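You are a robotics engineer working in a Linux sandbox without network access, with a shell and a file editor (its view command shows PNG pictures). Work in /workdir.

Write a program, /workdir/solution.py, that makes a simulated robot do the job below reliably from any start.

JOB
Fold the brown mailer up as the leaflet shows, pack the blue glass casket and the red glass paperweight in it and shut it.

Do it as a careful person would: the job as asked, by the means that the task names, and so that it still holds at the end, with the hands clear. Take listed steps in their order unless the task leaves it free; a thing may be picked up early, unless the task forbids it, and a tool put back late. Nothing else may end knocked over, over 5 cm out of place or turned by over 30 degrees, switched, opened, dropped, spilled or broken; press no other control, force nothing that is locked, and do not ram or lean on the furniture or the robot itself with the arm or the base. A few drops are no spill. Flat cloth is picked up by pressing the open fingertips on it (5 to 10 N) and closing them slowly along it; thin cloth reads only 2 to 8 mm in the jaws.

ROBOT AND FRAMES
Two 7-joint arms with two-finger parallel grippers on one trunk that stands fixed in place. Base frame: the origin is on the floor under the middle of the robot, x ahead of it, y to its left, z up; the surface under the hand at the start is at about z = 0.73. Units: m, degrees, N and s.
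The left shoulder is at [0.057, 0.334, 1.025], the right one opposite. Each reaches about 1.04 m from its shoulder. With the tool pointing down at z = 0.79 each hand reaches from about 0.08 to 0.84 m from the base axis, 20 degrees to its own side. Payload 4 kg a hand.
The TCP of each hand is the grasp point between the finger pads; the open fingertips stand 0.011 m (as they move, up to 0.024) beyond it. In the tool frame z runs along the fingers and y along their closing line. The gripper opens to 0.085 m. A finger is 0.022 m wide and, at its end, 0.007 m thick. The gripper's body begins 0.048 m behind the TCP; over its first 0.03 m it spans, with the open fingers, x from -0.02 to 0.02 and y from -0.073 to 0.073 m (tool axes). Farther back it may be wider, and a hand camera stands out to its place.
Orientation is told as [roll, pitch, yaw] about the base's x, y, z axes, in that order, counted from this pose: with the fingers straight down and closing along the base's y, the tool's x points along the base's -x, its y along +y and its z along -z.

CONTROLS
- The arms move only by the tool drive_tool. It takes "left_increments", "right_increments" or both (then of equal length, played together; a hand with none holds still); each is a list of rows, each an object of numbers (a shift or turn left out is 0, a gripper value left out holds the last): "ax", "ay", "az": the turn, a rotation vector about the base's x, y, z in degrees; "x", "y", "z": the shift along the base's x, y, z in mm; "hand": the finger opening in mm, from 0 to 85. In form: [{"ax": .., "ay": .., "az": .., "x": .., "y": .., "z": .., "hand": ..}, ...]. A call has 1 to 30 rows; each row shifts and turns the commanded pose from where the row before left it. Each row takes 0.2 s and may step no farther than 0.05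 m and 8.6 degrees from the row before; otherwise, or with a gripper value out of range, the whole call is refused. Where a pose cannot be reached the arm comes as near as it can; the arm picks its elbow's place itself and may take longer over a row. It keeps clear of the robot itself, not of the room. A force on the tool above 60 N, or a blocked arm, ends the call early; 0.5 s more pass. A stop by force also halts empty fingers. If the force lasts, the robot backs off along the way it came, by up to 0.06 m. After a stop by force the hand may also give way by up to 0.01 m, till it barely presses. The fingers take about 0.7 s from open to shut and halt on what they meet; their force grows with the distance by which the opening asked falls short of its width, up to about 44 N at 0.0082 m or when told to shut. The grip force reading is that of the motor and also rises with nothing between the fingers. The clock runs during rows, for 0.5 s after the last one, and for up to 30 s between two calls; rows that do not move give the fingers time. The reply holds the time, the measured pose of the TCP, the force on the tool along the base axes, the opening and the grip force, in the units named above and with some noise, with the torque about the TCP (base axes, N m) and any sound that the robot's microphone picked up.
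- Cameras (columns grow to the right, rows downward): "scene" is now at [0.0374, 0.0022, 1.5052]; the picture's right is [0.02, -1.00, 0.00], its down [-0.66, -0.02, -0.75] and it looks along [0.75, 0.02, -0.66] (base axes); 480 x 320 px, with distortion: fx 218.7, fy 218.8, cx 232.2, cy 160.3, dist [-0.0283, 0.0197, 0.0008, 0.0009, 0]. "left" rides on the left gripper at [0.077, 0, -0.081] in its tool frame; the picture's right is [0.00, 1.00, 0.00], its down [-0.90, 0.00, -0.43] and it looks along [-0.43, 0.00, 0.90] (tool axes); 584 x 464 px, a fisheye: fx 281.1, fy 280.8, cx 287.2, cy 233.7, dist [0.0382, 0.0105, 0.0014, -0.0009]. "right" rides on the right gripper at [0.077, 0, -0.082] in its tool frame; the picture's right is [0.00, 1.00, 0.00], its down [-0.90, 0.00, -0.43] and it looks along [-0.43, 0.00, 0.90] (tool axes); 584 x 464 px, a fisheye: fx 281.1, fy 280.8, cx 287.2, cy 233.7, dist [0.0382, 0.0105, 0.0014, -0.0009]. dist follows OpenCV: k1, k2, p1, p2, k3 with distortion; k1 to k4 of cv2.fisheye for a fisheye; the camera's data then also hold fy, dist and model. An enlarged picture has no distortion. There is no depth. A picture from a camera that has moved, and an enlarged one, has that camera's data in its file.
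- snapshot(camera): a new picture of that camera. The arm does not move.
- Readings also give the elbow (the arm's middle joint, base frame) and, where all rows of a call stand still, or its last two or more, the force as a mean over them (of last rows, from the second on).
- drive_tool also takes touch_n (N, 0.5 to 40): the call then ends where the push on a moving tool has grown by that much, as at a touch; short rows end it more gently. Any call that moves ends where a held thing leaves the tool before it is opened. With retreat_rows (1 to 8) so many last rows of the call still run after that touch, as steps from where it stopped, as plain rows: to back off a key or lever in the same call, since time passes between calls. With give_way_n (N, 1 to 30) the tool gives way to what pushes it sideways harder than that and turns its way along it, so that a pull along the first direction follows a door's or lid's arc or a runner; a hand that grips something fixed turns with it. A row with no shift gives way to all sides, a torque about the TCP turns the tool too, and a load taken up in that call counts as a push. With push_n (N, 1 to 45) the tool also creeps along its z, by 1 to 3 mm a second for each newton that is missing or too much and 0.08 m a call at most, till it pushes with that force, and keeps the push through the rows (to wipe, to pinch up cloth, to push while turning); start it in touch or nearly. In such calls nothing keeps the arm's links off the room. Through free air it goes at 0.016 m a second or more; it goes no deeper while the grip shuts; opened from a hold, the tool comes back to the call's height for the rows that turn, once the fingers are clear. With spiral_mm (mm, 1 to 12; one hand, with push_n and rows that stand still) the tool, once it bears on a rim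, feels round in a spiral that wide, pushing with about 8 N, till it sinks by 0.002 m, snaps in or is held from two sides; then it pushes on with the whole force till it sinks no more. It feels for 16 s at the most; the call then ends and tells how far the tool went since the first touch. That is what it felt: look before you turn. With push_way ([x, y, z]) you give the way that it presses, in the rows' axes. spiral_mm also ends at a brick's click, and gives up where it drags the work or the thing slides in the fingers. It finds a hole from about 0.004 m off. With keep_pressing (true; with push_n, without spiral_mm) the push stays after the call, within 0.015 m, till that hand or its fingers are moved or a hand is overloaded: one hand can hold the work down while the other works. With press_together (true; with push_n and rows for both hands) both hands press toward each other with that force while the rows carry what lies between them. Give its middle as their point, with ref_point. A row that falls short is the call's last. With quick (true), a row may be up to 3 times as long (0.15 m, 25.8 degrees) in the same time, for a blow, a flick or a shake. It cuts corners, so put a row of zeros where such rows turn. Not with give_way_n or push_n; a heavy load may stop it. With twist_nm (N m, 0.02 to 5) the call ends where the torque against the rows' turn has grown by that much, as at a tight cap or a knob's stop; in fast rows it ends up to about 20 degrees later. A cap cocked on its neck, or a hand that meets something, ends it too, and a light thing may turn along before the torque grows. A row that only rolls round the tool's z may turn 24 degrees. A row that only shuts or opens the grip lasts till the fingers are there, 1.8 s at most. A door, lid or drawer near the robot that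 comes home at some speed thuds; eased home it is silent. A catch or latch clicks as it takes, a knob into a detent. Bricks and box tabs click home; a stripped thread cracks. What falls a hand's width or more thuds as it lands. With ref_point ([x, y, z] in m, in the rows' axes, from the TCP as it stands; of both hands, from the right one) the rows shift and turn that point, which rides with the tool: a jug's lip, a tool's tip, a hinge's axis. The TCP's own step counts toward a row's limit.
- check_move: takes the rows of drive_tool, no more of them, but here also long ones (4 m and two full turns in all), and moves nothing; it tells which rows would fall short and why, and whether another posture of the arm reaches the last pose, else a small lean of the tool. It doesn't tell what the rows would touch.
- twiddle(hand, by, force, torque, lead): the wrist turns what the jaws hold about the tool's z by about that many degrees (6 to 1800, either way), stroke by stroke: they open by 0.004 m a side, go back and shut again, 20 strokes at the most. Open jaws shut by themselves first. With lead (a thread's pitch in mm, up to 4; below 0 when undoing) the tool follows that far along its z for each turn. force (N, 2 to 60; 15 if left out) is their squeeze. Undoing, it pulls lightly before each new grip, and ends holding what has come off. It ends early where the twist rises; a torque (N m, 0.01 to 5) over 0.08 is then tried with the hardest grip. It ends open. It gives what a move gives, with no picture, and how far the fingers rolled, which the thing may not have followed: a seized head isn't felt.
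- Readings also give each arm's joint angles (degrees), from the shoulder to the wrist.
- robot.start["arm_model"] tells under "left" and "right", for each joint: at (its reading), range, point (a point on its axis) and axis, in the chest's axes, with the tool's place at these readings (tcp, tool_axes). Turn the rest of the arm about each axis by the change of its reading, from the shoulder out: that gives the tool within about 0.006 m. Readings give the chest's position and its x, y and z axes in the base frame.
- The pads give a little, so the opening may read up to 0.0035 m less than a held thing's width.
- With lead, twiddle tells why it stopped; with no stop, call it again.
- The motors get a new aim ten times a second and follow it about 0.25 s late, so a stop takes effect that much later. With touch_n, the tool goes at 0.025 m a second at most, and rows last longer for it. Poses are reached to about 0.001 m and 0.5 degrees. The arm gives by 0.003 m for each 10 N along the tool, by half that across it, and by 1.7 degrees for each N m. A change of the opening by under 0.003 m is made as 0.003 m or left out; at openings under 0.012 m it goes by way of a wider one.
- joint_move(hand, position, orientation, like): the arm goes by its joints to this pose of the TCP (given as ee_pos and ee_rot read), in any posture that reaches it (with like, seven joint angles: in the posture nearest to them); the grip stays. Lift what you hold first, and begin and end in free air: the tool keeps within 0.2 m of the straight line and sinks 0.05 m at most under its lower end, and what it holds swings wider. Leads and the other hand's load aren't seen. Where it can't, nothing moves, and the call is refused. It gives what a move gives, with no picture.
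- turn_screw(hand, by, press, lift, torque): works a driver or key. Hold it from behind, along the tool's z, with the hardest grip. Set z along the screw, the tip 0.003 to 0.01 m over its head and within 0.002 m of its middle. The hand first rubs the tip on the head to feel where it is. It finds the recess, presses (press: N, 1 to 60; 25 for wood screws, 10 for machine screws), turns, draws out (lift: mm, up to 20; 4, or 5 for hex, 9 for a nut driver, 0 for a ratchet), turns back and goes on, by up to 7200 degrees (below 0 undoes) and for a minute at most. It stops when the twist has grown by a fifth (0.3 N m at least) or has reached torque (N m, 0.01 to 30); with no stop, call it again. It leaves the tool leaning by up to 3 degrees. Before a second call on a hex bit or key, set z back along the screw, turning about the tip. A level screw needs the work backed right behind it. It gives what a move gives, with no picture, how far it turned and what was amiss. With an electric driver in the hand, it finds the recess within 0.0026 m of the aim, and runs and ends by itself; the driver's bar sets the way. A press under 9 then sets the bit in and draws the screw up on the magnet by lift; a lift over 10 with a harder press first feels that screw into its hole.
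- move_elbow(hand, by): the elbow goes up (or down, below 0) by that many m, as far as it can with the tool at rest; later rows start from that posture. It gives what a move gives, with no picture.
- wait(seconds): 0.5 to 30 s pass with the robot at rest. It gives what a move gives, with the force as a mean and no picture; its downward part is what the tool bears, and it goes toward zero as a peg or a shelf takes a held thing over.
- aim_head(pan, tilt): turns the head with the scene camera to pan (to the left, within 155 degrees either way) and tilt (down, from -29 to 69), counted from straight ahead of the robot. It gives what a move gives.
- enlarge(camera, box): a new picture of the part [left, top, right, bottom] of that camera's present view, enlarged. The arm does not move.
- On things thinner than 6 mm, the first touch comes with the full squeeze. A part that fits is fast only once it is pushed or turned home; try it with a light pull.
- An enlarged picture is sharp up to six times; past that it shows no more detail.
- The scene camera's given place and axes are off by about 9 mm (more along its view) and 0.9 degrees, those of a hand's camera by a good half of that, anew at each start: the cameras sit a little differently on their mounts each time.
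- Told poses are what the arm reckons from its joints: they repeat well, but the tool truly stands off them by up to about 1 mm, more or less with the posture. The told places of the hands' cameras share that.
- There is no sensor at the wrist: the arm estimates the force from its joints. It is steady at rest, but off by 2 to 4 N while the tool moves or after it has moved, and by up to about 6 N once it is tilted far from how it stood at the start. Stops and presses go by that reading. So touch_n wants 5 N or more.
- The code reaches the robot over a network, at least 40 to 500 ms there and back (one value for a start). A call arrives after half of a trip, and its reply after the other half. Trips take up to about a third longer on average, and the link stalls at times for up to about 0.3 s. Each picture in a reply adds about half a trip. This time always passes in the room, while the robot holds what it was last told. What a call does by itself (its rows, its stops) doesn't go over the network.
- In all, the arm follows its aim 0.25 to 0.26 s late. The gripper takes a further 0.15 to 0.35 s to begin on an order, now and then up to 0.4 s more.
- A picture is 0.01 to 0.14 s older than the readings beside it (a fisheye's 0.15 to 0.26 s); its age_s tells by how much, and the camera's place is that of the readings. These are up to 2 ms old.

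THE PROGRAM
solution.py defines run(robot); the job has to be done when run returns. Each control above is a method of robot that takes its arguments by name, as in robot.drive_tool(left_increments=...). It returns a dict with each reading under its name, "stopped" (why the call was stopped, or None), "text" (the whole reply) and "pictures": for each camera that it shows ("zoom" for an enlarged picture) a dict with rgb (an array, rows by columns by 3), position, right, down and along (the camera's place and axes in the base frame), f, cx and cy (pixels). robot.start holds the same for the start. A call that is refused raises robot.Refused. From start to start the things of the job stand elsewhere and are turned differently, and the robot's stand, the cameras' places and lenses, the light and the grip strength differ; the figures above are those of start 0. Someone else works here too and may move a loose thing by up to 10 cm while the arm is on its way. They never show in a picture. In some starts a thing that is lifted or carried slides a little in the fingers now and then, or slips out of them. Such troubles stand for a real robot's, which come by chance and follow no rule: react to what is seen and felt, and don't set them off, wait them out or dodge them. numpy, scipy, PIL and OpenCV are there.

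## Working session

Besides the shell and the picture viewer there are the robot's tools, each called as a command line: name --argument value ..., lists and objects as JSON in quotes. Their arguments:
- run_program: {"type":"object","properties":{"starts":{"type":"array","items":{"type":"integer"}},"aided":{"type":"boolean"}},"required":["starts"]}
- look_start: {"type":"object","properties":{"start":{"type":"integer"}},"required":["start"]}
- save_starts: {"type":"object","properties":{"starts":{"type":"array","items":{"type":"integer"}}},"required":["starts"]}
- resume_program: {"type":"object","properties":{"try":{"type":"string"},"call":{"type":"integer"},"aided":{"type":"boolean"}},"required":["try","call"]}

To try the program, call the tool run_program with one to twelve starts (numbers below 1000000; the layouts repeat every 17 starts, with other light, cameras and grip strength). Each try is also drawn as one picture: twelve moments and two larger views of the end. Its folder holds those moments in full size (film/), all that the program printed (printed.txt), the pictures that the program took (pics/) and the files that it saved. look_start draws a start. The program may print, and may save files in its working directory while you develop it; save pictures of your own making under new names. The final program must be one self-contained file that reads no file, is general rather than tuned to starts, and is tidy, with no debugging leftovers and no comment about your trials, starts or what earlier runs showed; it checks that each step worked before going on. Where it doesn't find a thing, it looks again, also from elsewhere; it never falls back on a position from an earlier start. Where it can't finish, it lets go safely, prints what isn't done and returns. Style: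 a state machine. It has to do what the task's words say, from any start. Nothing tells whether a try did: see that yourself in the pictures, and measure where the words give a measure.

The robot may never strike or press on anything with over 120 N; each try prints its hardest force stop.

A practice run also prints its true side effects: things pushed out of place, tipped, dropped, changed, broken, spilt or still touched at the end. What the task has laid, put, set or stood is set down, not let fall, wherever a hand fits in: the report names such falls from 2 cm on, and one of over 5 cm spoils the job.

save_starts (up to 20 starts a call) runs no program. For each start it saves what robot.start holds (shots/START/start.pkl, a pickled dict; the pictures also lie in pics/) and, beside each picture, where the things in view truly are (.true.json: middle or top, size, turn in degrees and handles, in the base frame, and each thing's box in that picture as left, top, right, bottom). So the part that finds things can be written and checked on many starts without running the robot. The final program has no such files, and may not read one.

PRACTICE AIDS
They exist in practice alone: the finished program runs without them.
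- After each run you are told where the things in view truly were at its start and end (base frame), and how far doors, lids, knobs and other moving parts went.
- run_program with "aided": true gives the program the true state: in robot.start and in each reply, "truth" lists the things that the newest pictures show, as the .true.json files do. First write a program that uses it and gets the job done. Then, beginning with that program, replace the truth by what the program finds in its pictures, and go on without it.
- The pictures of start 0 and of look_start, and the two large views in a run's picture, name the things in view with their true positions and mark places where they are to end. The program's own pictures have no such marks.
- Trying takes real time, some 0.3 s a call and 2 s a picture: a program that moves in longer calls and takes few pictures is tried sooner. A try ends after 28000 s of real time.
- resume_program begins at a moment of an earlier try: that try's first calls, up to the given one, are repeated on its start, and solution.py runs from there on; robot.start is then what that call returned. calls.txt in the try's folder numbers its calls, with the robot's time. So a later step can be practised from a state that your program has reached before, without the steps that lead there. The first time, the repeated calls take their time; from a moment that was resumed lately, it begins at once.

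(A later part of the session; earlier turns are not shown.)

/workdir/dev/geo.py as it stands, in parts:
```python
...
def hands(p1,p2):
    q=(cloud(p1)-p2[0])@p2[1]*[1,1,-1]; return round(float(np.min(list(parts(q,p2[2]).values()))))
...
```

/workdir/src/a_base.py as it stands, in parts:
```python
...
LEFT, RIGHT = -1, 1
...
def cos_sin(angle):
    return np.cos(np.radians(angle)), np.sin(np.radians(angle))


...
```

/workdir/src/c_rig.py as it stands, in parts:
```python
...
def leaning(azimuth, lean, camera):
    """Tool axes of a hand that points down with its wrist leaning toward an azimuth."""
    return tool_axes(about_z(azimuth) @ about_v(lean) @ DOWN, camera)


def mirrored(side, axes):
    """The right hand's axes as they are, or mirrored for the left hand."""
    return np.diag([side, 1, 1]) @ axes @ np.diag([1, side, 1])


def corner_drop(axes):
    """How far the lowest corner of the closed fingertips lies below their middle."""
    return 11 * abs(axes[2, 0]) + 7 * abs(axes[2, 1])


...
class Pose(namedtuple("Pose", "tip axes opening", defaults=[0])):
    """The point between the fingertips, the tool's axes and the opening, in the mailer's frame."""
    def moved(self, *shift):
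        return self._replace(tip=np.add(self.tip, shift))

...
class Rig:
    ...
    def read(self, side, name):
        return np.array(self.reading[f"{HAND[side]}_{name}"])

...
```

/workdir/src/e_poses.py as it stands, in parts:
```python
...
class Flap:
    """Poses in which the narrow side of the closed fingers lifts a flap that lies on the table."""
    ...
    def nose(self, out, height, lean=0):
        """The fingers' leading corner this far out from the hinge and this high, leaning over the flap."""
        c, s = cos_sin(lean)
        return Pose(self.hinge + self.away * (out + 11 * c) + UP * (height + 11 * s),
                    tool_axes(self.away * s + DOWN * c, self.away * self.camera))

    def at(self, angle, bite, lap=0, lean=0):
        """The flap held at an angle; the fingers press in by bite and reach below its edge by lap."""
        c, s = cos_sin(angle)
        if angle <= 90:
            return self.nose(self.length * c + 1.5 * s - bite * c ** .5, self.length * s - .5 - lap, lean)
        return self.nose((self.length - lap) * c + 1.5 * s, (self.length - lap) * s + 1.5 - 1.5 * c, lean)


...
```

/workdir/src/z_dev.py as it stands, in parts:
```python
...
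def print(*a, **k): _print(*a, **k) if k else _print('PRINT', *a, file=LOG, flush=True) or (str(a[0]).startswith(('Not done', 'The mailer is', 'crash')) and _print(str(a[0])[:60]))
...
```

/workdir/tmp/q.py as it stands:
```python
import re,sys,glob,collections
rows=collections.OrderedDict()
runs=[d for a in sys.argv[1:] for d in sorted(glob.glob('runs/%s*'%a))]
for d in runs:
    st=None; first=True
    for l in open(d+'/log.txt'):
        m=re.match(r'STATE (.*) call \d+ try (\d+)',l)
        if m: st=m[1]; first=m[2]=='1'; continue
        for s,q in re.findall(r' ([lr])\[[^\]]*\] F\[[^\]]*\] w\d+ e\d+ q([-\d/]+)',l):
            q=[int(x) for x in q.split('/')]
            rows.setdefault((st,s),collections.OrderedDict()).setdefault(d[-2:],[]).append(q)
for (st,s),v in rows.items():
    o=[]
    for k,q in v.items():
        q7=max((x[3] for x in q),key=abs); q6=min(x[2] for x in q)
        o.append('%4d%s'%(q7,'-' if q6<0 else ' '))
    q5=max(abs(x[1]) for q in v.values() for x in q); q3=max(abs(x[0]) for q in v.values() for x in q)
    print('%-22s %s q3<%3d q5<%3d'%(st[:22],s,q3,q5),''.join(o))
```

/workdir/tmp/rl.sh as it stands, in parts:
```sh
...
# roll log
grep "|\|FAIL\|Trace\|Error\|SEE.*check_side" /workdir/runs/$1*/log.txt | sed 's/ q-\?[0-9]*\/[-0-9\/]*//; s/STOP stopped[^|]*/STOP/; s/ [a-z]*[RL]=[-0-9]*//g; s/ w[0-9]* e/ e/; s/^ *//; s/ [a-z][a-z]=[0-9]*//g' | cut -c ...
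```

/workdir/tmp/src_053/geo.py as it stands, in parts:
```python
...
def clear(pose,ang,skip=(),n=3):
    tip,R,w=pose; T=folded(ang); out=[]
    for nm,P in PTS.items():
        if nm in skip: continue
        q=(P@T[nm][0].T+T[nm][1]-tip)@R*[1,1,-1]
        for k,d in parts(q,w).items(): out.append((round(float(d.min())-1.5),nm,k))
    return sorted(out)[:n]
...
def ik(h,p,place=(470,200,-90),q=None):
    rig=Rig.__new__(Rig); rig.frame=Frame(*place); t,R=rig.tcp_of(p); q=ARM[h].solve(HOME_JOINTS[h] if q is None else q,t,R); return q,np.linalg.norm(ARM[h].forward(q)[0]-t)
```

```bash
cd /workdir
cat src/d_eyes.py; cat src/geo.py src/mock.py
```

```text
# ---------------------------------------------------------------- looking

# berth: where along the box the thing is to lie; tilt: how far it is tipped as it is set down there
Thing = namedtuple("Thing", "name width length height berth tilt")
CASKET = Thing("blue glass casket", 54, 86, 24, -38, 15)
PAPERWEIGHT = Thing("red glass paperweight", 53, 60, 21, 35, 13)
BOARD_HEIGHT = 10.0


def coloured(view, thing):
    """Where a picture shows the thing's glass."""
    if thing is CASKET:
        return view.lit & (view.blue - view.red > .35) & (view.blue > .05)
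    return view.lit & (view.red > .85) & (view.blue > 0)


def spot_thing(view, thing):
    """Roughly where the thing's colour lies on the green table, or None."""
    plan = TableMap(view, 4, BOARD_HEIGHT + thing.height)
    mask = np.uint8(plan.of(coloured(view, thing) & view.top) > .3)
    count, labels, stats, _ = cv2.connectedComponentsWithStats(cv2.dilate(mask, np.ones((7, 7))))
    if count < 2:
        return None
    cells = (labels == 1 + stats[1:, cv2.CC_STAT_AREA].argmax()) & (mask > 0)
    return np.array([plan.x[cells].mean(), plan.y[cells].mean()]) if cells.sum() > 12 else None


def fit_thing(view, thing, near):
    """Find the thing's white rim and its glass in the level plane through a point, around that point.

    Gives the match's score, the middle of the thing's top and the heading across its width.
    """
    plan, size = TableMap(view, 1, near[2] - TABLE_Z, near[:2] - 120, (241, 241)), 56
    white = plan.of(view.light.min(2))
    glass = cv2.morphologyEx(plan.of(coloured(view, thing)), cv2.MORPH_CLOSE,
                             cv2.getStructuringElement(cv2.MORPH_ELLIPSE, (35, 35)))
    x, y = np.mgrid[-size:size + 1, -size:size + 1]
    results = []
    for yaw in range(0, 180, 2):
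        c, s = cos_sin(yaw)
        across, along = abs(x * c + y * s), abs(y * c - x * s)
        depth = np.minimum(thing.width / 2 - across, thing.length / 2 - along)
        inset = depth if thing is CASKET else np.minimum(depth, thing.width / 2 - across / 2 - along * .866)
        rim, inside, outside, core, ring = (np.float32(band / band.sum()) for band in (
            np.clip(1.9 - abs(depth - 2.6), 0, 1), abs(depth - 7) < 1.5, abs(depth + 1.5) < 1.5,
            inset > 5.5, abs(inset) < 3))
        contrast = cv2.matchTemplate(white, rim - (inside + outside) / 2, cv2.TM_CCORR)
        shape = cv2.matchTemplate(glass, core - ring, cv2.TM_CCORR)
        _, score, _, (column, row) = cv2.minMaxLoc(contrast * np.maximum(shape, 0) ** 2)
        results.append((score, plan.x[row + size, column + size], plan.y[row + size, column + size], yaw))
    score, x, y, yaw = max(results)
    return score, np.array([x, y, near[2]]), yaw


def meeting(eyes, points):
    """Where two sight lines come nearest to each other, and how far apart they pass there."""
    ways = np.subtract(points, eyes)
    lengths = np.linalg.lstsq(np.c_[ways[0], -ways[1]], eyes[1] - eyes[0], rcond=None)[0]
    ends = eyes + ways * lengths[:, None]
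    return ends.mean(0), np.linalg.norm(ends[0] - ends[1])


class Eyes:
    """The three cameras, and what they have shown of the mailer's place and folds."""

    def __init__(self, rig):
        self.rig = rig
        self.mounts = {camera: np.zeros(6) for camera in ("scene", *HAND.values())}
        self.casts, self.angles = {}, {}
        self.wide, self.calibrated_at = None, np.zeros(3)

    def snapshot(self, camera):
        return View(camera, self.rig.call("snapshot", camera=camera)["pictures"][camera], self.mounts, self.casts)

    def overview(self):
        self.wide = self.snapshot("scene")
        return self.wide

    def close_up(self, points=None):
        """An enlarged scene picture of some points, or of the mailer."""
        pixels = self.wide.project(rim_at(self.rig.frame, self.angles) if points is None else points)
        rows, columns = self.wide.card.shape
        half = np.array([1.5, 1]) * min(rows / 2 - 1, (np.ptp(pixels, axis=0) / [3, 2]).max() + 14)
        middle = np.clip((pixels.min(0) + pixels.max(0)) / 2, half, [columns, rows] - half)
        reply = self.rig.call("enlarge", camera="scene", box=[int(x) for x in np.r_[middle - half, middle + half]])
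        return View("scene", reply["pictures"]["zoom"], self.mounts, self.casts)

    def hand_view(self, side):
        self.rig.wait(.5)
        return self.snapshot(HAND[side])

    def view_from_above(self, side, point, spin=0, height=250, least=8):
        """Bring a hand's camera over a point in the base frame, turned by spin from facing away from the robot."""
        fingers = reaching(side, point, height + TIP_TO_WRIST, least)
        axes = tool_axes(fingers, about_z(spin) @ unit((point - SHOULDER[side]) * [1, 1, 0]))
        tcp = point - fingers * height - axes[:, 0] * 60
        self.rig.fly(side, self.rig.pose_of(tcp, axes, self.rig.asked[side]))
        return self.hand_view(side)

    def find_mailer(self):
        """Look round with the head for the flat blank."""
        self.angles = {}
        for pan, tilt in ((8, 52), (30, 52), (-15, 52), (8, 40)):
            self.rig.call("aim_head", pan=pan, tilt=tilt)
            self.casts = {}
            frame = find_blank(self.overview())
            if frame is not None:
                self.rig.frame = frame
                return
        raise Setback("the flat mailer is not in view")

    def calibrate(self):
        """Use the flat blank's outline, seen from several sides, to correct the cameras' mounts."""
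        rig, views, self.calibrated_at = self.rig, [], np.zeros(3)
        middle = rig.frame.to_world([0, 50, 0])
        for side in HAND:
            for x, y, spin, height in ((-20, -120, -75, 240), (50, 0, 0, 170), (-20, 120, 75, 240))[::side]:
                views.append(self.view_from_above(side, middle + [x, y, 0], spin, height))
            rig.home(side)
        views.append(self.overview())
        rig.frame = fit_mailer(views, find_blank(views[0]) or rig.frame, {}, calibrate=True).frame
        views.append(self.close_up())
        rig.frame = fit_mailer(views, rig.frame, {}, calibrate=True).frame
        matches = [view.edges(rig.frame, {}, 2) for view in views]
        if any(len(points) < 40 or wrong > .2 * len(points) for points, _, _, wrong in matches):
            self.mounts.update({camera: np.zeros(6) for camera in self.mounts})
            raise Setback("the pictures of the mailer do not agree")
        self.calibrated_at = rig.frame.place

    def search(self, views):
        """Find the mailer again by its silhouette when it is no longer where it was."""
        def score(place):
            return sum(view.overlap(Frame(*place), self.angles) for view in views)

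        def climb(place):
            for step in (24, 12, 6, 3):
                for _ in range(8):
                    nearby = [place] + [place + way * [step, step, step / 3] for way in np.r_[np.eye(3), -np.eye(3)]]
                    place = max(nearby, key=score)
                    if place is nearby[0]:
                        break
            return place

        grid = self.rig.frame.place + np.mgrid[-120:121:40, -120:121:40, 0:1].reshape(3, -1).T
        return Frame(*max((climb(max(grid + [0, 0, turn], key=score)) for turn in (0, -28, 28)), key=score))

    def settle(self, views, free=()):
        """Update the mailer's place, and the named folds, from pictures."""
        fit = fit_mailer(views, self.rig.frame, self.angles, free)
        if fit.points < 40 or fit.share < .8:
            views = views + [self.overview()]
            again = fit_mailer(views, self.search(views), self.angles, free)
            fit = max(fit, again, key=lambda fit: fit.share * min(fit.points, 40))
        require(fit.points >= 20 and fit.share > .5, "the mailer is not where it is looked for")
        self.rig.frame, self.angles = fit.frame, fit.angles

    def views(self, *sides):
        return [self.hand_view(side) for side in sides] + [self.close_up()]

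    def track(self, *sides):
        self.settle(self.views(*sides))

    def measure(self, views, spans):
        """Find folds anew, each within a span of angles, and give all folds."""
        def best(name, low, high):
            def score(angle):
                overlap = sum(view.overlap(self.rig.frame, {**self.angles, name: angle}) for view in views)
                return overlap - 2 * abs(angle - expected.get(name, 0))

            return max(range(low, high + 1, 4), key=score)

        expected = dict(self.angles)
        for _ in range(3):
            before = self.rig.frame.place
            for name in list(spans) * min(2, len(spans)):
                self.angles[name] = best(name, *spans[name])
            self.settle(views, tuple(spans))
            if np.linalg.norm(self.rig.frame.place - before) < 10:
                break
        return self.angles

    def find_thing(self, thing):
        """Roughly where the thing's top is, from the head or, failing that, from the right hand."""
        spot = spot_thing(self.overview(), thing)
        if spot is None:
            self.rig.rise(RIGHT)
            self.rig.home(RIGHT)
            spot = spot_thing(self.overview(), thing)
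        for point in ((560, -160, TABLE_Z), self.rig.frame.to_world([60, -60, 0]), (680, -300, TABLE_Z)):
            if spot is None:
                spot = spot_thing(self.view_from_above(RIGHT, np.array(point), height=300), thing)
        require(spot is not None, f"the {thing.name} is not in view")
        return np.r_[spot, TABLE_Z + BOARD_HEIGHT + thing.height]

    def locate_thing(self, thing):
        """The middle of the thing's top and its heading, where the sight lines of two close views meet."""
        top = self.find_thing(thing)
        self.rig.rise(RIGHT, 150)
        views = []
        for spin in (-25, 25):
            views.append(self.view_from_above(RIGHT, top + about_z(spin) @ [0, spin, 0], spin, 120))
            score, top, _ = fit_thing(views[-1], thing, top)
            require(score > .08, f"the {thing.name} is not where it was seen")
        for _ in range(2):
            fits = [fit_thing(view, thing, top) for view in views]
            top, gap = meeting([view.eye() for view in views], [fit[1] for fit in fits])
        require(gap < 4 and -10 < top[2] - TABLE_Z - thing.height < 40, f"the {thing.name} has moved")
        return top, fits[-1][2]


class Layout:
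    """The free part of the table around the flat blank, from the scene camera."""

    def __init__(self, view, frame):
        self.plan = plan = TableMap(view, 5)
        blank = cv2.dilate(np.uint8(plan.of(view.silhouette(frame, {})) > 0), np.ones((5, 5))) > 0
        bare = cv2.morphologyEx(np.uint8(plan.of(view.table) > .5), cv2.MORPH_OPEN, np.ones((5, 5))) > 0
        columns = bare.any(0) & (abs(plan.y[0] - frame.place[1]) < 400)
        self.edge = np.percentile(plan.x[bare.argmax(0)[columns], 0], 35)
        taken = np.uint8(~bare & ~blank & (plan.x > self.edge + 25))
        taken &= cv2.dilate(cv2.erode(taken, np.ones((7, 7))), np.ones((19, 19)))
        outside, inside = (cv2.distanceTransform(mask, cv2.DIST_L2, 5) for mask in (1 - taken, taken))
        self.room = (outside - inside) * plan.cell
        self.goal = self.best_place()

    def crowding(self, place, outline, margin):
        """By how much the outline, laid at a place, comes nearer than margin to other things."""
        cells = (Frame(*place).to_world(outline)[:, :2] - self.plan.corner) / self.plan.cell
        rows, columns = np.clip(cells.round().astype(int), 0, np.array(self.room.shape) - 1).T
        return np.maximum(0, margin - self.room[rows, columns]).max()

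    def unfitness(self, place):
        """Zero where the blank can be folded: square to the robot, within reach and with room for the hands."""
        x, y, yaw = place
        sides = np.array([(u * side, v, 0) for u in (245, 262) for v in range(-30, 31, 10) for side in HAND])
        reach = 2 * max(0, 450 + .2 * (y - 200) - x, 195 - y) + max(0, x - 510, x + .8 * (y - 200) - 525)
        return (3 * self.crowding(place, np.r_[RIM, sides], 12) + 3 * max(0, self.edge + 45 - x) + reach
                + 5 * max(0, abs(wrap(yaw + 87)) - 3))

    def best_place(self):
        def cost(place):
            nearby = [place + shift for shift in ((10, 10, 0), (-10, -10, 0), (10, -10, 0), (-10, 10, 0))]
            return sum(map(self.unfitness, nearby)) + .1 * np.linalg.norm(place[:2] - [480, 200])

        return min(np.mgrid[400:601:10, 150:351:10, -87:-86].reshape(3, -1).T, key=cost)

    def suits(self, place, slack):
        return distance(place, self.goal) < slack / 2 or self.unfitness(place) < self.unfitness(self.goal) + slack

    def packing_place(self):
        """A place for the folded box, toward the middle of the robot as far as there is room."""
        x = max(475, self.edge + 65)
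        place = np.array([x, 130, np.interp(x, [480, 530], [-83, -87])])
        while self.crowding(place, PANELS["base"].rim, 110) > 0 and place[1] < self.goal[1]:
            place[1] += 10
        return place

    def way(self, start):
        """Places from start to the goal, turning about the blank's middle and swerving round other things."""
        middle, goal = np.array([0, 60, 0]), self.goal
        a, b = (Frame(*place).to_world(middle)[:2] for place in (start, goal))
        turn = wrap(goal[2] - start[2])

        def path(swerve):
            places = []
            for t in np.linspace(0, 1, 21):
                yaw = start[2] + turn * t
                centre = a + (b - a) * t + swerve * min(1, 5 * t, 5 - 5 * t)
                places.append(np.r_[centre - (about_z(yaw) @ middle)[:2], yaw])
            return places

        def cost(swerve):
            return .1 * np.linalg.norm(swerve) + sum(
                self.crowding(place, RIM[::2], 25) + max(0, self.edge + 110 - Frame(*place).to_world(middle)[0])
                for place in path(swerve))

        return path(min(np.mgrid[-60:61:20, -60:121:20].reshape(2, -1).T, key=cost))

# clearance tool on the final code
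import os; os.environ['S']='5'; os.environ['PLACE']='[]'
exec(open('/workdir/src/mock.py').read())
np.set_printoptions(precision=1,suppress=True,linewidth=200)
src=open('/workdir/dev/geo.py').read(); ext=tip_length
exec(src[src.index('def _fill'):src.index('PTS=')]); exec(src[src.index('def _box'):src.index('def clear')]); exec(src[src.index('_G='):src.index('A=ARMS')])
PTS={n:_fill(p.corners[:,:2]) for n,p in PANELS.items()}
def clear(pose,ang,skip=(),n=3):
    tip,R,w=pose; T=folded(ang); out=[]
    for nm,P in PTS.items():
        if nm in skip: continue
        q=(P@T[nm][0].T+T[nm][1]-tip)@R*[1,1,-1]
        for k,d in parts(q,w).items(): out.append((round(float(d.min())-1.5),nm,k))
    return sorted(out)[:n]
ARM={h:Arm(Robot(5).start,h) for h in HAND}
def ik(h,p,place=(470,200,-90),q=None):
    rig=Rig.__new__(Rig); rig.frame=Frame(*place); t,R=rig.tcp_of(p); q=ARM[h].solve(HOME_JOINTS[h] if q is None else q,t,R); return q,np.linalg.norm(ARM[h].forward(q)[0]-t)
# dry run: kinematics only, vision stubbed. S=start PLACE=x,y
import warnings; warnings.simplefilter('ignore')
import pickle,json,sys,os,copy,traceback,numpy as np
os.makedirs('/tmp/mock',exist_ok=True); os.chdir('/tmp/mock')
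G={}; exec(compile(''.join(open('/workdir/src/'+f).read() for f in sorted(os.listdir('/workdir/src')) if f[0] in 'abcdef' and f[1]=='_'),'solution','exec'),G); globals().update(G)
class Robot:
    class Refused(Exception): pass
    def __init__(s,i):
        s.start=pickle.load(open(f'/workdir/shots/{i}/start.pkl','rb')); s.T={t['name']:t for c in('scene','left','right') for t in json.load(open(f'/workdir/shots/{i}/pics/000_{c}.true.json'))['things']}
        s.st=copy.deepcopy(s.start); s.calls=0; s.arm={HAND[h]:Arm(s.start,h) for h in HAND}; s.bad=set(); s.pics=0
    def rep(s): s.calls+=1; return dict(s.st)
    def drive_tool(s,left_increments=None,right_increments=None,**k):
        if left_increments and right_increments: assert len(left_increments)==len(right_increments)
        for h,rows in(('left',left_increments),('right',right_increments)):
            if rows is None: continue
            assert 1<=len(rows)<=30; json.dumps(rows)
            for r in rows:
                d=np.array([r.get(a,0) for a in 'xyz']); w=np.array([r.get('a'+a,0) for a in 'xyz'])
                assert np.linalg.norm(d)<=50 and np.linalg.norm(w)<=8.6 and 0<=r.get('hand',0)<=85
                s.st[h+'_ee_pos']=list(s.st[h+'_ee_pos']+d/1000)
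                s.st[h+'_ee_rot']=list((Rotation.from_rotvec(w,degrees=True)*Rotation.from_euler('xyz',s.st[h+'_ee_rot'],degrees=True)).as_euler('xyz',degrees=True))
                s.solve(h,s.st[h+'_joint angles'])
                if 'hand' in r: s.st[h+'_gripper_width']=r['hand']/1000
            st=[f.name for f in traceback.extract_stack()]
            if 'grab_wall' in st: s.st[h+'_gripper_width']=.008
            if 'pack' in st and s.st[h+'_gripper_width']<.05: s.st[h+'_gripper_width']=.054
            if 'raise_back' in st and s.st[h+'_gripper_width']<.002: s.st[h+'_gripper_width']=.003
        s.st['time_s']+=.2*len(left_increments or right_increments)+.7; r=s.rep()
        if 'seat_tabs' in st: r['text']='heard: click, click'
        return r
    def joint_move(s,hand,position,orientation,like=None):
        s.st[hand+'_ee_pos']=position; s.st[hand+'_ee_rot']=orientation; s.solve(hand,like); return s.rep()
    def solve(s,h,q):
        p=np.array(s.st[h+'_ee_pos'])*1000; R=Rotation.from_euler('xyz',s.st[h+'_ee_rot'],degrees=True).as_matrix()@TOOL_AT_REST
        q=s.arm[h].solve(q,p,R); s.st[h+'_joint angles']=list(q); p1,R1=s.arm[h].forward(q)[:2]
        if np.linalg.norm(p1-p)>1.5 or abs(R1-R).max()>.02 or abs(q[6])>171:
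            k=tuple('%s:%d'%(f.name,f.lineno) for f in traceback.extract_stack() if f.filename=='solution' and hasattr(Job,f.name))[-2:]
            if k not in s.bad: s.bad.add(k); print('  UNREACH',h,p.round(),q.round(),*k)
    def __getattr__(s,n):
        if n in('wait','aim_head','move_elbow'): return lambda **k:s.rep()
        raise AttributeError(n)
def trial(i,place=None):
    r=Robot(i); m=r.T['brown mailer']; V=View('scene',r.start['pictures']['scene'],{'scene':np.zeros(6)},{})
    def pic(*a,**k): r.pics+=1; return V
    Eyes.hand_view=Eyes.close_up=pic; Eyes.overview=lambda s:(setattr(s,'wide',V),pic())[1]; Eyes.settle=lambda s,v,f=():None
    Eyes.measure=lambda s,v,spans:s.angles
    F=Frame(*(np.array(m['centre'][:2])*1000),m['yaw']) if place is None else Frame(*place)
    G['find_blank']=lambda v:None if any(f.name=='measure_blank' for f in traceback.extract_stack()) else F; G['fit_mailer']=lambda v,f,*a,**k:Fit(f,{},999,1); View.edges=lambda *a:(np.zeros(99),0,0,0)
    def T(th): return r.T.get(th.name) or dict(centre=[.6,-.2,.75],yaw=0)
    G['spot_thing']=lambda v,th:np.array(T(th)['centre'][:2])*1000
    def ft(v,th,near):
        if any(f.name=='check_packed' for f in traceback.extract_stack()): return 1,near,-90
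        return 1,np.r_[np.array(T(th)['centre'][:2])*1000,740+th.height],T(th)['yaw']+(90 if th is PAPERWEIGHT else 0)
    G['fit_thing']=ft; G['meeting']=lambda e,p:(p[0],0)
    if place is not None: Layout.suits=lambda *a:True; Layout.packing_place=lambda s:np.array([max(475,place[0]+15),place[1]-70,np.interp(place[0]+15,[480,530],[-83,-87])]); Layout.__init__=lambda *a:None
    if os.environ.get('EXTRA'): exec(open('/workdir/src/'+os.environ['EXTRA']).read(),globals(),dict(r=r))
    print('start',i); run(r); print('  ok',r.calls,'calls',r.pics,'pics',round(r.st['time_s']),'s')
if os.environ.get('UPTO'):
    for n in list(STATES)[int(os.environ['UPTO']):]: del STATES[n]
P=os.environ.get('PLACE')
for i in os.environ.get('S','5').split(','):
    for p in (eval(P) if P else [None]): p and print(p); trial(int(i),p and np.array(p,float))
```

```bash
cd /workdir && for s in 28 29 33; do echo == $s; grep "STATE lay\|SEE.*check_square\|^CAL" runs/056_start$s/log.txt | cut -c1-75 | awk '/STATE/{if(!g){print; g=1}; next}{print}'; done
```

```text
== 28
CAL [403.8 203.8 -86.1] [ 0.8 -1.2 -0.1] (2209, 0.9844028520499108) [ 7.3 -
STATE lay the blank square call 31 try 1 goal [450 210 -87] edge 275.0
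SEE 2 check_square:1232 at [439.1 207.3 -85.5] moved [-10.8  -2.7   1.5] er
SEE 4 check_square:1232 at [441.1 207.5 -86. ] moved [-8.9 -2.5  1. ] err [
SEE 6 check_square:1232 at [440.3 208.1 -86.2] moved [-9.7 -1.9  0.7] err [
SEE 8 check_square:1232 at [439.9 207.9 -85.5] moved [-10.1  -2.2   1.5] er
SEE 10 check_square:1232 at [440.5 208.8 -86. ] moved [-9.5 -1.3  1. ] err 
SEE 12 check_square:1232 at [441.3 208.1 -85.6] moved [-8.7 -1.9  1.4] err 
SEE 14 check_square:1232 at [439.6 207.4 -85.4] moved [-10.4  -2.6   1.6] e
== 29
CAL [454.2 184.8 -90.5] [-0.8 -0.2  0.5] (2270, 0.9964881474978051) [ -5.8 
STATE lay the blank square call 30 try 1 goal [450 220 -87] edge 275.0
SEE 2 check_square:1232 at [438.7 220.3 -84.2] moved [-11.3   0.3   2.8] er
SEE 4 check_square:1232 at [442.  219.5 -84.8] moved [-8.  -0.6  2.2] err [
SEE 6 check_square:1232 at [440.8 219.4 -85.5] moved [-9.2 -0.7  1.5] err [
SEE 8 check_square:1232 at [441.8 219.1 -84.7] moved [-8.2 -0.9  2.3] err [
SEE 10 check_square:1232 at [442.2 218.8 -84.9] moved [-7.8 -1.2  2.1] err 
SEE 12 check_square:1232 at [440.5 218.6 -84.5] moved [-9.5 -1.4  2.5] err 
SEE 14 check_square:1232 at [442.3 220.3 -85.5] moved [-7.7  0.2  1.5] err 
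== 33
CAL [631.2  64.1  37.6] [ 0.2  1.1 -0.4] (2175, 0.9890859481582538) [-8.4  
STATE lay the blank square call 29 try 1 goal [480 210 -87] edge 425.0
SEE 2 check_square:1232 at [585.6  82.5   2.4] moved [7.3 0.6 2.2] err [ 0.
SEE 4 check_square:1232 at [509.1 131.9 -44.2] moved [-6.5 -8.3  2.5] err [
SEE 6 check_square:1232 at [473.2 207.1 -84.3] moved [-6.8 -2.9  2.7] err [
CAL [473.1 208.2 -84.2] [ 1.1  0.2 -0.2] (1915, 0.9886422302529685) [-2.7  
```

```bash
cd /workdir && awk '/STATE lay the blank/{n++} n>=1&&n<=2' runs/056_start29/log.txt | sed 's/ q[-0-9\/]* / /g; s/ w0//g' | cut -c1-150 | grep -v JM; awk '/STATE lay the blank/{n++} n==1' runs/056_start22/log.txt | sed 's/ q[-0-9\/]* / /g; s/ w0//g' | cut -c1-150 | grep -v JM | head -12
```

```text
STATE lay the blank square call 30 try 1 goal [450 220 -87] edge 275.0
  lay_square:1216 69 l[-151 76 127] F[-1 1 -2] e1 r[153 -71 128] F[1 0 0] e2 
SEE 1 lay_square:1217 at [454.3 185.1 -90.6] moved [ 0.1  0.3 -0.1] err [-0.7  0.1  0.4] n=575 q=0.92 
  lay_square:1222 73 l[-151 76 10] F[1 0 0] e1 r[155 -72 10] F[0 1 1] e0 
  lay_square:1224 74 l[-152 76 -1] F[1 0 3] e2 r[156 -72 0] F[0 -1 4] e2 
  lay_square:1225 81 l[-188 56 0] F[-3 -4 6] e3 r[119 -64 0] F[0 -2 6] e3 
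  lay_square:1226 83 l[-191 63 198] F[-1 0 -1] e1 r[125 -67 199] F[0 0 1] e1 
SEE 2 check_square:1232 at [438.7 220.3 -84.2] moved [-11.3   0.3   2.8] err [-0.3 -0.7 -0.2] n=315 q=1.00 
FAIL lay the blank square check_square Setback('the blank does not yet lie square')
PRINT lay the blank square: the blank does not yet lie square
STATE lay the blank square call 43 try 2 goal [450 220 -87] edge 275.0
  lay_square:1216 93 l[-151 75 127] F[1 0 -1] e1 r[155 -72 127] F[0 2 1] e1 
SEE 3 lay_square:1217 at [438.7 220.9 -84.3] moved [ 0.   0.6 -0.1] err [-0.3 -0.1 -0.3] n=590 q=0.94 
  lay_square:1222 97 l[-151 76 10] F[0 0 -1] e0 r[156 -72 10] F[0 2 0] e1 
  lay_square:1224 99 l[-151 77 0] F[0 1 3] e2 r[155 -73 -1] F[2 -2 3] e2 
  lay_square:1225 104 l[-141 89 0] F[0 -3 2] e2 r[149 -63 0] F[1 -2 2] e2 
  lay_square:1226 106 l[-145 95 198] F[0 0 -2] e0 r[153 -68 199] F[1 1 0] e2 
SEE 4 check_square:1232 at [442.  219.5 -84.8] moved [-8.  -0.6  2.2] err [-0.  -0.5  0.2] n=314 q=1.00 
FAIL lay the blank square check_square Setback('the blank does not yet lie square')
PRINT lay the blank square: the blank does not yet lie square
STATE lay the blank square call 29 try 1 goal [460 210 -87] edge 280.0
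  lay_square:1216 66 l[-151 -76 128] F[0 3 1] e1 r[155 72 128] F[2 0 0] e1 
SEE 1 lay_square:1217 at [466.  212.9 -93.5] moved [-0.2 -0.4  0.2] err [ 1.  -0.1 -0.5] n=541 q=0.95 
  lay_square:1222 70 l[-151 -76 9] F[1 2 1] e1 r[154 73 10] F[0 1 1] e1 
  lay_square:1224 72 l[-151 -76 0] F[-1 3 6] e2 r[155 72 -1] F[-1 -1 2] e1 
  lay_square:1225 77 l[-134 -95 0] F[-1 -3 4] e2 r[145 78 -2] F[0 -2 4] e1 
  lay_square:1226 79 l[-137 -99 199] F[0 2 -2] e1 r[150 84 198] F[0 0 1] e1 
SEE 2 check_square:1232 at [452.8 209.9 -89.3] moved [-7.2 -0.1 -2.3] err [ 0.8 -0.1 -0.3] n=314 q=1.00 
STATE measure the blank call 42 try 1 goal [460 210 -87] edge 280.0
SEE 3 check_measured:1242 at [452.9 209.9 -89.3] moved [ 0.  -0.1 -0. ] err [ 0.9 -0.1 -0.3] n=314 q=1.00 
STATE lift a wing call 43 try 1
  hold:1086 90 r[25 188 134] F[-1 0 1] e1 
```

```bash
cd /workdir && grep -h "hold:109.*STOP" runs/05[3-6]*/log.txt | sed 's/.*STOP//' | cut -c1-80 | sort | uniq -c; awk '/STATE fold the right ears/,/STATE lift the right/' runs/056_start27/log.txt | grep " r\[\|STATE" | sed 's/ F\[[^]]*\] w[0-9]*//' | cut -c1-90; grep -n "def hands" -A12 dev/geo.py
```

```text
      5  stopped in row 2 (right hand): the held thing left the tool; the commanded pose
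      1  stopped in row 3 (right hand): the held thing left the tool; the commanded pose
      2  stopped in row 4 (right hand): the held thing left the tool; the commanded pose
      8  stopped in row 6 (right hand): the arm was blocked (hand on something outside);
STATE fold the right ears call 223 try 1
  fold_ears:1366 460 r[168 92 98] e1 q-19/-42/66/21 
  fold_ears:1367 464 r[116 78 27] e0 q-21/-43/58/24 beR=-5
  fold_ears:1368 469 r[53 28 25] e1 q-87/-34/-40/59 beR=144
  fold_ears:1371 476 r[183 27 46] e1 q-62/-75/-1/82 ba=76 beR=83
  fold_ears:1366 478 r[172 -91 99] e1 q-84/-55/-35/57 
  fold_ears:1366 484 ELBOW r[172 -92 99] e1 q-43/48/-26/-59 
  fold_ears:1367 487 r[119 -79 28] e0 q-36/42/-32/-53 feR=-5
  fold_ears:1368 491 r[57 -29 26] e1 q-66/63/10/-63 feR=146
  fold_ears:1371 498 r[182 -27 46] e0 q-70/65/16/-57 fr=79 feR=84
  fold_ears:1374 502 r[240 -50 160] e0 q-50/24/51/-148 
  fold_ears:1374 504 ELBOW r[239 -50 160] e1 q-24/4/48/-130 
STATE square the walls call 259 try 1
  square_walls:1388 537 r[159 -85 65] e0 q-41/34/-33/-43 
  square_walls:1388 539 ELBOW r[160 -85 65] e0 q-13/53/-52/-70 
  square_walls:1389 543 r[69 -84 35] e1 q-16/39/-49/-69 
  square_walls:1390 545 r[66 -69 42] e4 q-17/42/-44/-73 fr=90
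  square_walls:1392 550 r[159 -84 64] e1 q-13/52/-51/-70 fr=88
  square_walls:1388 553 r[187 109 121] e1 q-3/124/-71/-152 
  square_walls:1389 556 r[98 110 91] e0 q-4/121/-64/-156 
  square_walls:1390 560 r[96 64 104] e3 q-5/118/-59/-150 ba=89 li=4 wR=12
  square_walls:1392 565 r[189 110 120] e1 q-2/123/-71/-151 ba=86 li=1 wR=1
  square_walls:1394 572 r[235 -36 156] e16 q0/162/-49/22 
  square_walls:1394 574 r[240 -51 161] e1 q6/165/-49/66 
STATE lift the right side call 294 try 1
35:def hands(p1,p2):
36-    q=(cloud(p1)-p2[0])@p2[1]*[1,1,-1]; return round(float(np.min(list(parts(q,p2[2]).values()))))
37-def floor(p):
38-    c=cloud(p); far=np.linalg.norm(c-p[0],axis=1)>25; return round(c[far,2].min())
39-A=ARMS()
40-def reach(h,pose,O=(480,200),yaw=-90):
41-    M=rot([0,0,1],yaw); R=M@pose[1]; p=np.r_[O,730]+M@pose[0]-R[:,2]*ext(pose[2])
42-    q,ok=A[h].ik(HOME[h][1],p,R,spin=True); q[6]=(q[6]+180)%360-180
43-    return ok and abs(q[6])<170,q.round()
44-def search(h,cands,angs,others,skip=('base',),top=12,cut=-2,Os=((450,200),(550,200))):
45-    res=[]; OC=[cloud(o[:3]) for o in others]
46-    for key,p in cands:
47-        c=min(clear(p,a,skip=skip,n=1)[0] for a in angs)
```

```bash
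cd /workdir && grep -h -A1 "hold:109.*held thing" runs/05[3-6]*/log.txt | sed 's/ q[-0-9\/]* / /; s/STOP.*/STOP/' | cut -c1-70 | head -12; for s in 21 22 27 28 29 33; do echo == $s; grep "roll_in:14\(57\|62\)" runs/056_start$s/log.txt | head -7 | sed 's/ q-\?[0-9]*\/[-0-9\/]*//; s/STOP stopped[^|]*/STOP/; s/ [a-z]*[RL]=[-0-9]*//g; s/ w[0-9]* e/ e/; s/^ *roll_in:14//; s/ [a-z][a-z]=[0-9]*//g; s/ heard.*/ CLICK/' | cut -c1-110; done
```

```text
  unhold:1096 431 r[168 0 7] F[0 1 2] w65 e33 STOP
  unhold:1096 432 r[161 6 38] F[0 0 0] w65 e1 
--
  unhold:1096 404 r[164 0 21] F[2 0 -1] w65 e20 STOP
  unhold:1096 406 r[158 6 39] F[1 0 2] w65 e1 
--
  unhold:1096 352 r[165 1 7] F[0 0 2] w66 e33 STOP
  unhold:1096 353 r[159 5 40] F[0 1 1] w66 e0 
--
  unhold:1096 416 r[165 -1 7] F[2 -1 -1] w66 e33 STOP
  unhold:1096 418 r[162 7 39] F[2 -3 0] w66 e2 
--
== 21
57 708 r[86 2 45] F[3 1 -1] e1 | 90.0 69.9 110.1 tab u82.0 z3.3 g10 w9.6
62 710 r[85 2 42] F[8 -4 16] e11 | 90.3 80.0 100.3 tab u82.1 z2.1 g10 w9.6 CLICK
57 832 l[-86 3 43] F[-2 2 -9] e3 | 90.1 68.4 111.6 tab u82.1 z3.5 g17 w9.2
62 834 l[-85 3 42] F[-3 -7 19] e10 | 90.3 80.1 100.2 tab u82.1 z2.1 g18 w9.6 CLICK
== 22
57 674 r[86 2 41] F[-3 3 -7] e5 | 90.1 65.6 114.3 tab u82.1 z3.8 g16 w9.2
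62 676 r[86 2 41] F[5 -2 15] e9 | 90.3 65.6 114.2 tab u81.9 z3.7 g16 w9.2
62 677 r[85 2 40] F[7 -4 22] e14 | 90.4 76.9 103.3 tab u82.0 z2.5 g16 w9.6
62 678 r[86 4 34] F[7 -3 25] e16 | 90.3 79.9 100.4 tab u82.1 z2.1 g18 w9.6 CLICK
57 802 l[-86 3 45] F[0 7 -3] e2 | 89.8 69.5 108.2 tab u79.3 z3.4 g16 w10.6
62 803 l[-86 4 42] F[-2 0 25] e10 | 90.3 68.9 109.0 tab u79.5 z3.4 g16 w10.6
62 805 l[-86 5 35] F[-3 1 24] e10 | 89.9 69.2 109.7 tab u80.7 z3.4 g14 w9.9
== 27
57 693 r[86 2 44] F[0 2 -5] e2 | 90.0 69.7 110.3 tab u82.0 z3.3 g15 w9.1
62 695 r[85 2 44] F[6 -5 15] e12 | 90.4 70.8 109.2 tab u82.0 z3.2 g15 w9.5
62 696 r[85 3 41] F[8 -6 21] e16 | 90.4 80.1 100.2 tab u82.1 z2.1 g16 w9.5 CLICK
57 820 l[-86 2 43] F[0 -1 -9] e2 | 90.3 69.9 110.1 tab u82.0 z3.3 g12 w9.1
62 822 l[-86 3 40] F[-2 -7 18] e9 | 90.4 81.0 99.3 tab u82.0 z2.0 g13 w9.5 CLICK
== 28
57 898 r[86 1 43] F[0 -3 -8] e3 | 89.9 69.9 110.1 tab u82.0 z3.3 g9 w9.5
62 900 r[85 3 40] F[5 -7 11] e9 | 90.3 80.1 100.2 tab u82.1 z2.1 g10 w9.5 CLICK
57 1034 l[-88 1 41] F[-5 1 -5] e5 | 90.4 68.7 109.3 tab u79.7 z3.4 g11 w10.4
62 1036 l[-88 2 37] F[-7 -5 17] e6 | 90.4 68.8 109.4 tab u79.9 z3.4 g11 w10.4
62 1038 l[-87 3 32] F[-8 -3 17] e7 | 90.4 68.8 109.4 tab u79.9 z3.4 g11 w10.4
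62 1040 l[-88 4 24] F[-8 -3 18] e7 | 90.3 68.7 109.8 tab u80.3 z3.4 g11 w10.4
57 1134 l[-87 -1 47] F[-3 -3 4] e3 | 90.4 89.3 73.8 tab u61.7 z3.9 g6 w40.9
== 29
57 812 r[85 2 41] F[2 -2 -11] e4 | 90.0 69.5 110.6 tab u82.1 z3.3 g16 w9.2
62 814 r[85 2 41] F[7 -7 10] e10 | 90.3 69.3 110.7 tab u82.0 z3.3 g16 w9.7
62 815 r[85 3 40] F[10 -10 19] e15 | 90.4 73.9 106.2 tab u82.0 z2.8 g17 w9.7
62 816 r[85 5 35] F[9 -8 22] e18 | 90.3 80.1 100.2 tab u82.1 z2.1 g18 w9.7 CLICK
57 936 l[-87 2 44] F[-1 0 -7] e3 | 90.2 70.2 109.8 tab u82.0 z3.2 g12 w9.7
62 938 l[-87 3 40] F[-4 -4 14] e8 | 90.3 79.8 100.5 tab u82.1 z2.2 g13 w9.7 CLICK
== 33
57 799 r[85 1 44] F[-1 -1 -3] e2 | 90.3 68.8 108.9 tab u79.3 z3.4 g12 w11.2
62 801 r[85 3 41] F[4 -4 13] e10 | 90.4 68.7 109.4 tab u79.8 z3.4 g12 w10.9
62 803 r[85 5 35] F[2 -2 12] e10 | 90.4 68.7 109.6 tab u80.0 z3.4 g10 w10.9
62 804 r[86 6 26] F[3 -1 10] e9 | 90.3 78.9 101.3 tab u82.0 z2.3 g9 w9.9
57 927 l[-85 2 44] F[2 -1 -5] e1 | 89.6 70.3 105.2 tab u76.6 z3.6 g14 w11.7
57 929 l[-86 2 46] F[-1 0 -11] e4 | 90.0 70.0 110.1 tab u82.1 z3.3 g9 w9.1
62 931 l[-86 5 39] F[-2 -2 10] e7 | 90.3 80.4 99.9 tab u82.0 z2.1 g10 w9.6 CLICK
```

```bash
cd /workdir && for s in 21 27 28; do grep -h " hold:109[01].* l\[" runs/056_start$s/log.txt | sed 's/ q[-0-9\/]* / /; s/ w0//' | cut -c1-50 | head -6 | paste - -; done; python3 - <<'E'
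exec(open('/workdir/src/geo.py').read())
ang={'back':45,'wingL':32}
for hu,hv,pu in ((30,14,32),(30,20,32),(28,20,30)):
    ax=mirrored(LEFT,leaning(-2,25,[*cos_sin(-15),0])); H=Pose(np.r_[hu,hv,corner_drop(ax)+3],ax,0)
    f=Flap((pu,-56.5),(0,-1),68,1)
    print(hu,hv,pu,[hands(p,H) for p in (f.at(0,13,0,10),f.at(35,13,0,10),f.at(65,5,11),f.at(77,5,13),f.at(90,0,16),f.nose(55,100))], clear(H,{**ang,'front':92},skip=('base',),n=2), clear(H.moved(-10,-8,130),ang,n=1))
    for pl in ((450,210,-87),(470,270,-87),(535,210,-87)):
        print('  ',[ (ik(RIGHT,p,pl)[0].round(),round(ik(RIGHT,p,pl)[1])) for p in (f.nose(78,130,10),f.at(0,13,0,10),f.at(90,0,16))], ik(LEFT,H,pl)[0].round())
    if hv==14: continue
    break
E
```

```text
  hold:1090 495 l[0 -4 7] F[-4 -5 25] e5 	  hold:1091 496 l[0 -4 7] F[-1 1 26] e0 
  hold:1090 563 l[0 -3 7] F[-2 -4 26] e5 	  hold:1091 565 l[0 -3 7] F[0 0 27] e0 
  hold:1090 631 l[-1 -4 6] F[-1 -4 27] e5 	  hold:1091 633 l[-1 -4 6] F[-3 0 25] e0 
  hold:1090 455 l[0 -4 6] F[-3 -5 25] e5 	  hold:1091 456 l[0 -4 6] F[-1 0 27] e0 
  hold:1090 531 l[0 -4 7] F[-2 -4 26] e5 	  hold:1091 533 l[0 -4 7] F[1 0 26] e0 
  hold:1090 601 l[2 -4 6] F[-3 -5 26] e5 	  hold:1091 603 l[2 -4 6] F[-3 0 26] e0 
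  hold:1090 649 l[0 -5 7] F[0 -6 24] e5 	  hold:1091 651 l[0 -5 6] F[-1 0 25] e0 
  hold:1090 729 l[0 -5 7] F[-1 -5 26] e5 	  hold:1091 730 l[0 -5 7] F[0 0 26] e0 
  hold:1090 803 l[0 -4 7] F[-1 -6 27] e5 	  hold:1091 805 l[0 -4 7] F[-2 -1 26] e0 
30 14 32 [7, 20, 17, 6, 2, 65] [(13, 'front', 'link'), (22, 'front earL', 'cam')] [(125, 'back', 'fing')]
   [(array([ 40.,  52., -41.,  67.,  23.,  74., 106.]), 0), (array([ 39.,  64., -39.,  70.,  30.,  62., 106.]), 0), (array([ 40.,  58., -37.,  69.,  35.,  64., 104.]), 0)] [ -6.  43. -10. 117. -47.  25. -67.]
   [(array([ 47.,  60., -40.,  48.,  25.,  84., 108.]), 1), (array([ 45.,  71., -39.,  50.,  29.,  72., 110.]), 0), (array([ 46.,  66., -37.,  50.,  35.,  73., 108.]), 0)] [-11.  44.  -6. 113. -43.  32. -64.]
   [(array([ 38.,  58., -39.,  53.,  24.,  83., 116.]), 0), (array([ 37.,  69., -38.,  54.,  29.,  71., 117.]), 0), (array([ 38.,  64., -36.,  54.,  34.,  71., 115.]), 0)] [ -1.  48.  -3. 100. -40.  36. -77.]
30 20 32 [13, 23, 23, 11, 2, 71] [(17, 'front', 'link'), (27, 'back', 'fing')] [(120, 'back', 'fing')]
   [(array([ 40.,  52., -41.,  67.,  23.,  74., 106.]), 0), (array([ 39.,  64., -39.,  70.,  30.,  62., 106.]), 0), (array([ 40.,  58., -37.,  69.,  35.,  64., 104.]), 0)] [ -6.  43. -10. 116. -46.  26. -68.]
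   [(array([ 47.,  60., -40.,  48.,  25.,  84., 108.]), 1), (array([ 45.,  71., -39.,  50.,  29.,  72., 110.]), 0), (array([ 46.,  66., -37.,  50.,  35.,  73., 108.]), 0)] [-11.  44.  -5. 111. -43.  33. -64.]
   [(array([ 38.,  58., -39.,  53.,  24.,  83., 116.]), 0), (array([ 37.,  69., -38.,  54.,  29.,  71., 117.]), 0), (array([ 38.,  64., -36.,  54.,  34.,  71., 115.]), 0)] [ -1.  48.  -3.  99. -40.  37. -77.]
```

```bash
cd /workdir && python3 - <<'E'
exec(open('/workdir/src/geo.py').read())
ang={'back':45,'wingL':32}
hu,hv,pu=30,18,32
f=Flap((pu,-56.5),(0,-1),68,1)
for az,lean in ((-2,25),(10,25),(15,28),(20,30),(25,30)):
  for cam in (-15,10):
    ax=mirrored(LEFT,leaning(az,lean,[*cos_sin(cam),0])); H=Pose(np.r_[hu,hv,corner_drop(ax)+3],ax,0)
    print(az,lean,cam,[hands(p,H) for p in (f.nose(78,130,10),f.at(0,13,0,10),f.at(35,13,0,10),f.at(65,5,11),f.at(77,5,13),f.at(90,0,16),f.at(90,0,16,-5))], clear(H,{**ang,'front':92},skip=('base',),n=2), clear(H,{'back':55,'wingL':36},skip=('base',),n=1),[ik(LEFT,H,pl)[0].round()[3:] for pl in ((450,210,-87),(470,270,-87))])
E
```

```text
-2 25 -15 [84, 11, 23, 21, 9, 3, 5] [(15, 'front', 'link'), (26, 'front', 'cam')] [(29, 'back', 'fing')] [array([116., -46.,  25., -67.]), array([112., -43.,  32., -64.])]
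-2 25 10 [84, 27, 28, 29, 18, 7, 10] [(14, 'front', 'link'), (27, 'back', 'fing')] [(25, 'wingL', 'vis')] [array([116., -40.,  23., -46.]), array([112., -37.,  30., -42.])]
10 25 -15 [97, 19, 22, 30, 18, 6, 12] [(24, 'front', 'link'), (28, 'back', 'fing')] [(20, 'lid', 'link')] [array([111., -41.,  35., -76.]), array([106., -38.,  41., -72.])]
10 25 10 [97, 26, 32, 33, 26, 13, 18] [(22, 'front', 'link'), (26, 'back', 'fing')] [(16, 'wingL', 'vis')] [array([110., -35.,  32., -54.]), array([106., -32.,  39., -49.])]
15 28 -15 [104, 25, 27, 36, 25, 12, 19] [(27, 'back', 'link'), (27, 'lid', 'link')] [(14, 'lid', 'link')] [array([108., -41.,  40., -76.]), array([103., -37.,  46., -73.])]
15 28 10 [107, 31, 37, 39, 31, 19, 23] [(25, 'wingL', 'vis'), (26, 'back', 'fing')] [(5, 'wingL', 'vis')] [array([107., -35.,  38., -53.]), array([103., -32.,  44., -50.])]
20 30 -15 [108, 31, 32, 41, 30, 18, 25] [(21, 'back', 'link'), (22, 'lid', 'link')] [(8, 'lid', 'link')] [array([104., -39.,  45., -78.]), array([ 99., -36.,  51., -75.])]
20 30 10 [111, 35, 42, 42, 36, 23, 28] [(16, 'wingL', 'vis'), (20, 'lid', 'link')] [(-2, 'wingL', 'vis')] [array([104., -34.,  43., -55.]), array([ 99., -32.,  49., -52.])]
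25 30 -15 [111, 34, 35, 44, 34, 21, 28] [(18, 'back', 'link'), (18, 'lid', 'link')] [(4, 'lid', 'link')] [array([102., -37.,  49., -82.]), array([ 96., -34.,  55., -78.])]
25 30 10 [111, 36, 44, 43, 36, 27, 32] [(14, 'wingL', 'vis'), (16, 'lid', 'link')] [(-4, 'wingL', 'vis')] [array([101., -32.,  47., -59.]), array([ 96., -30.,  53., -56.])]
```

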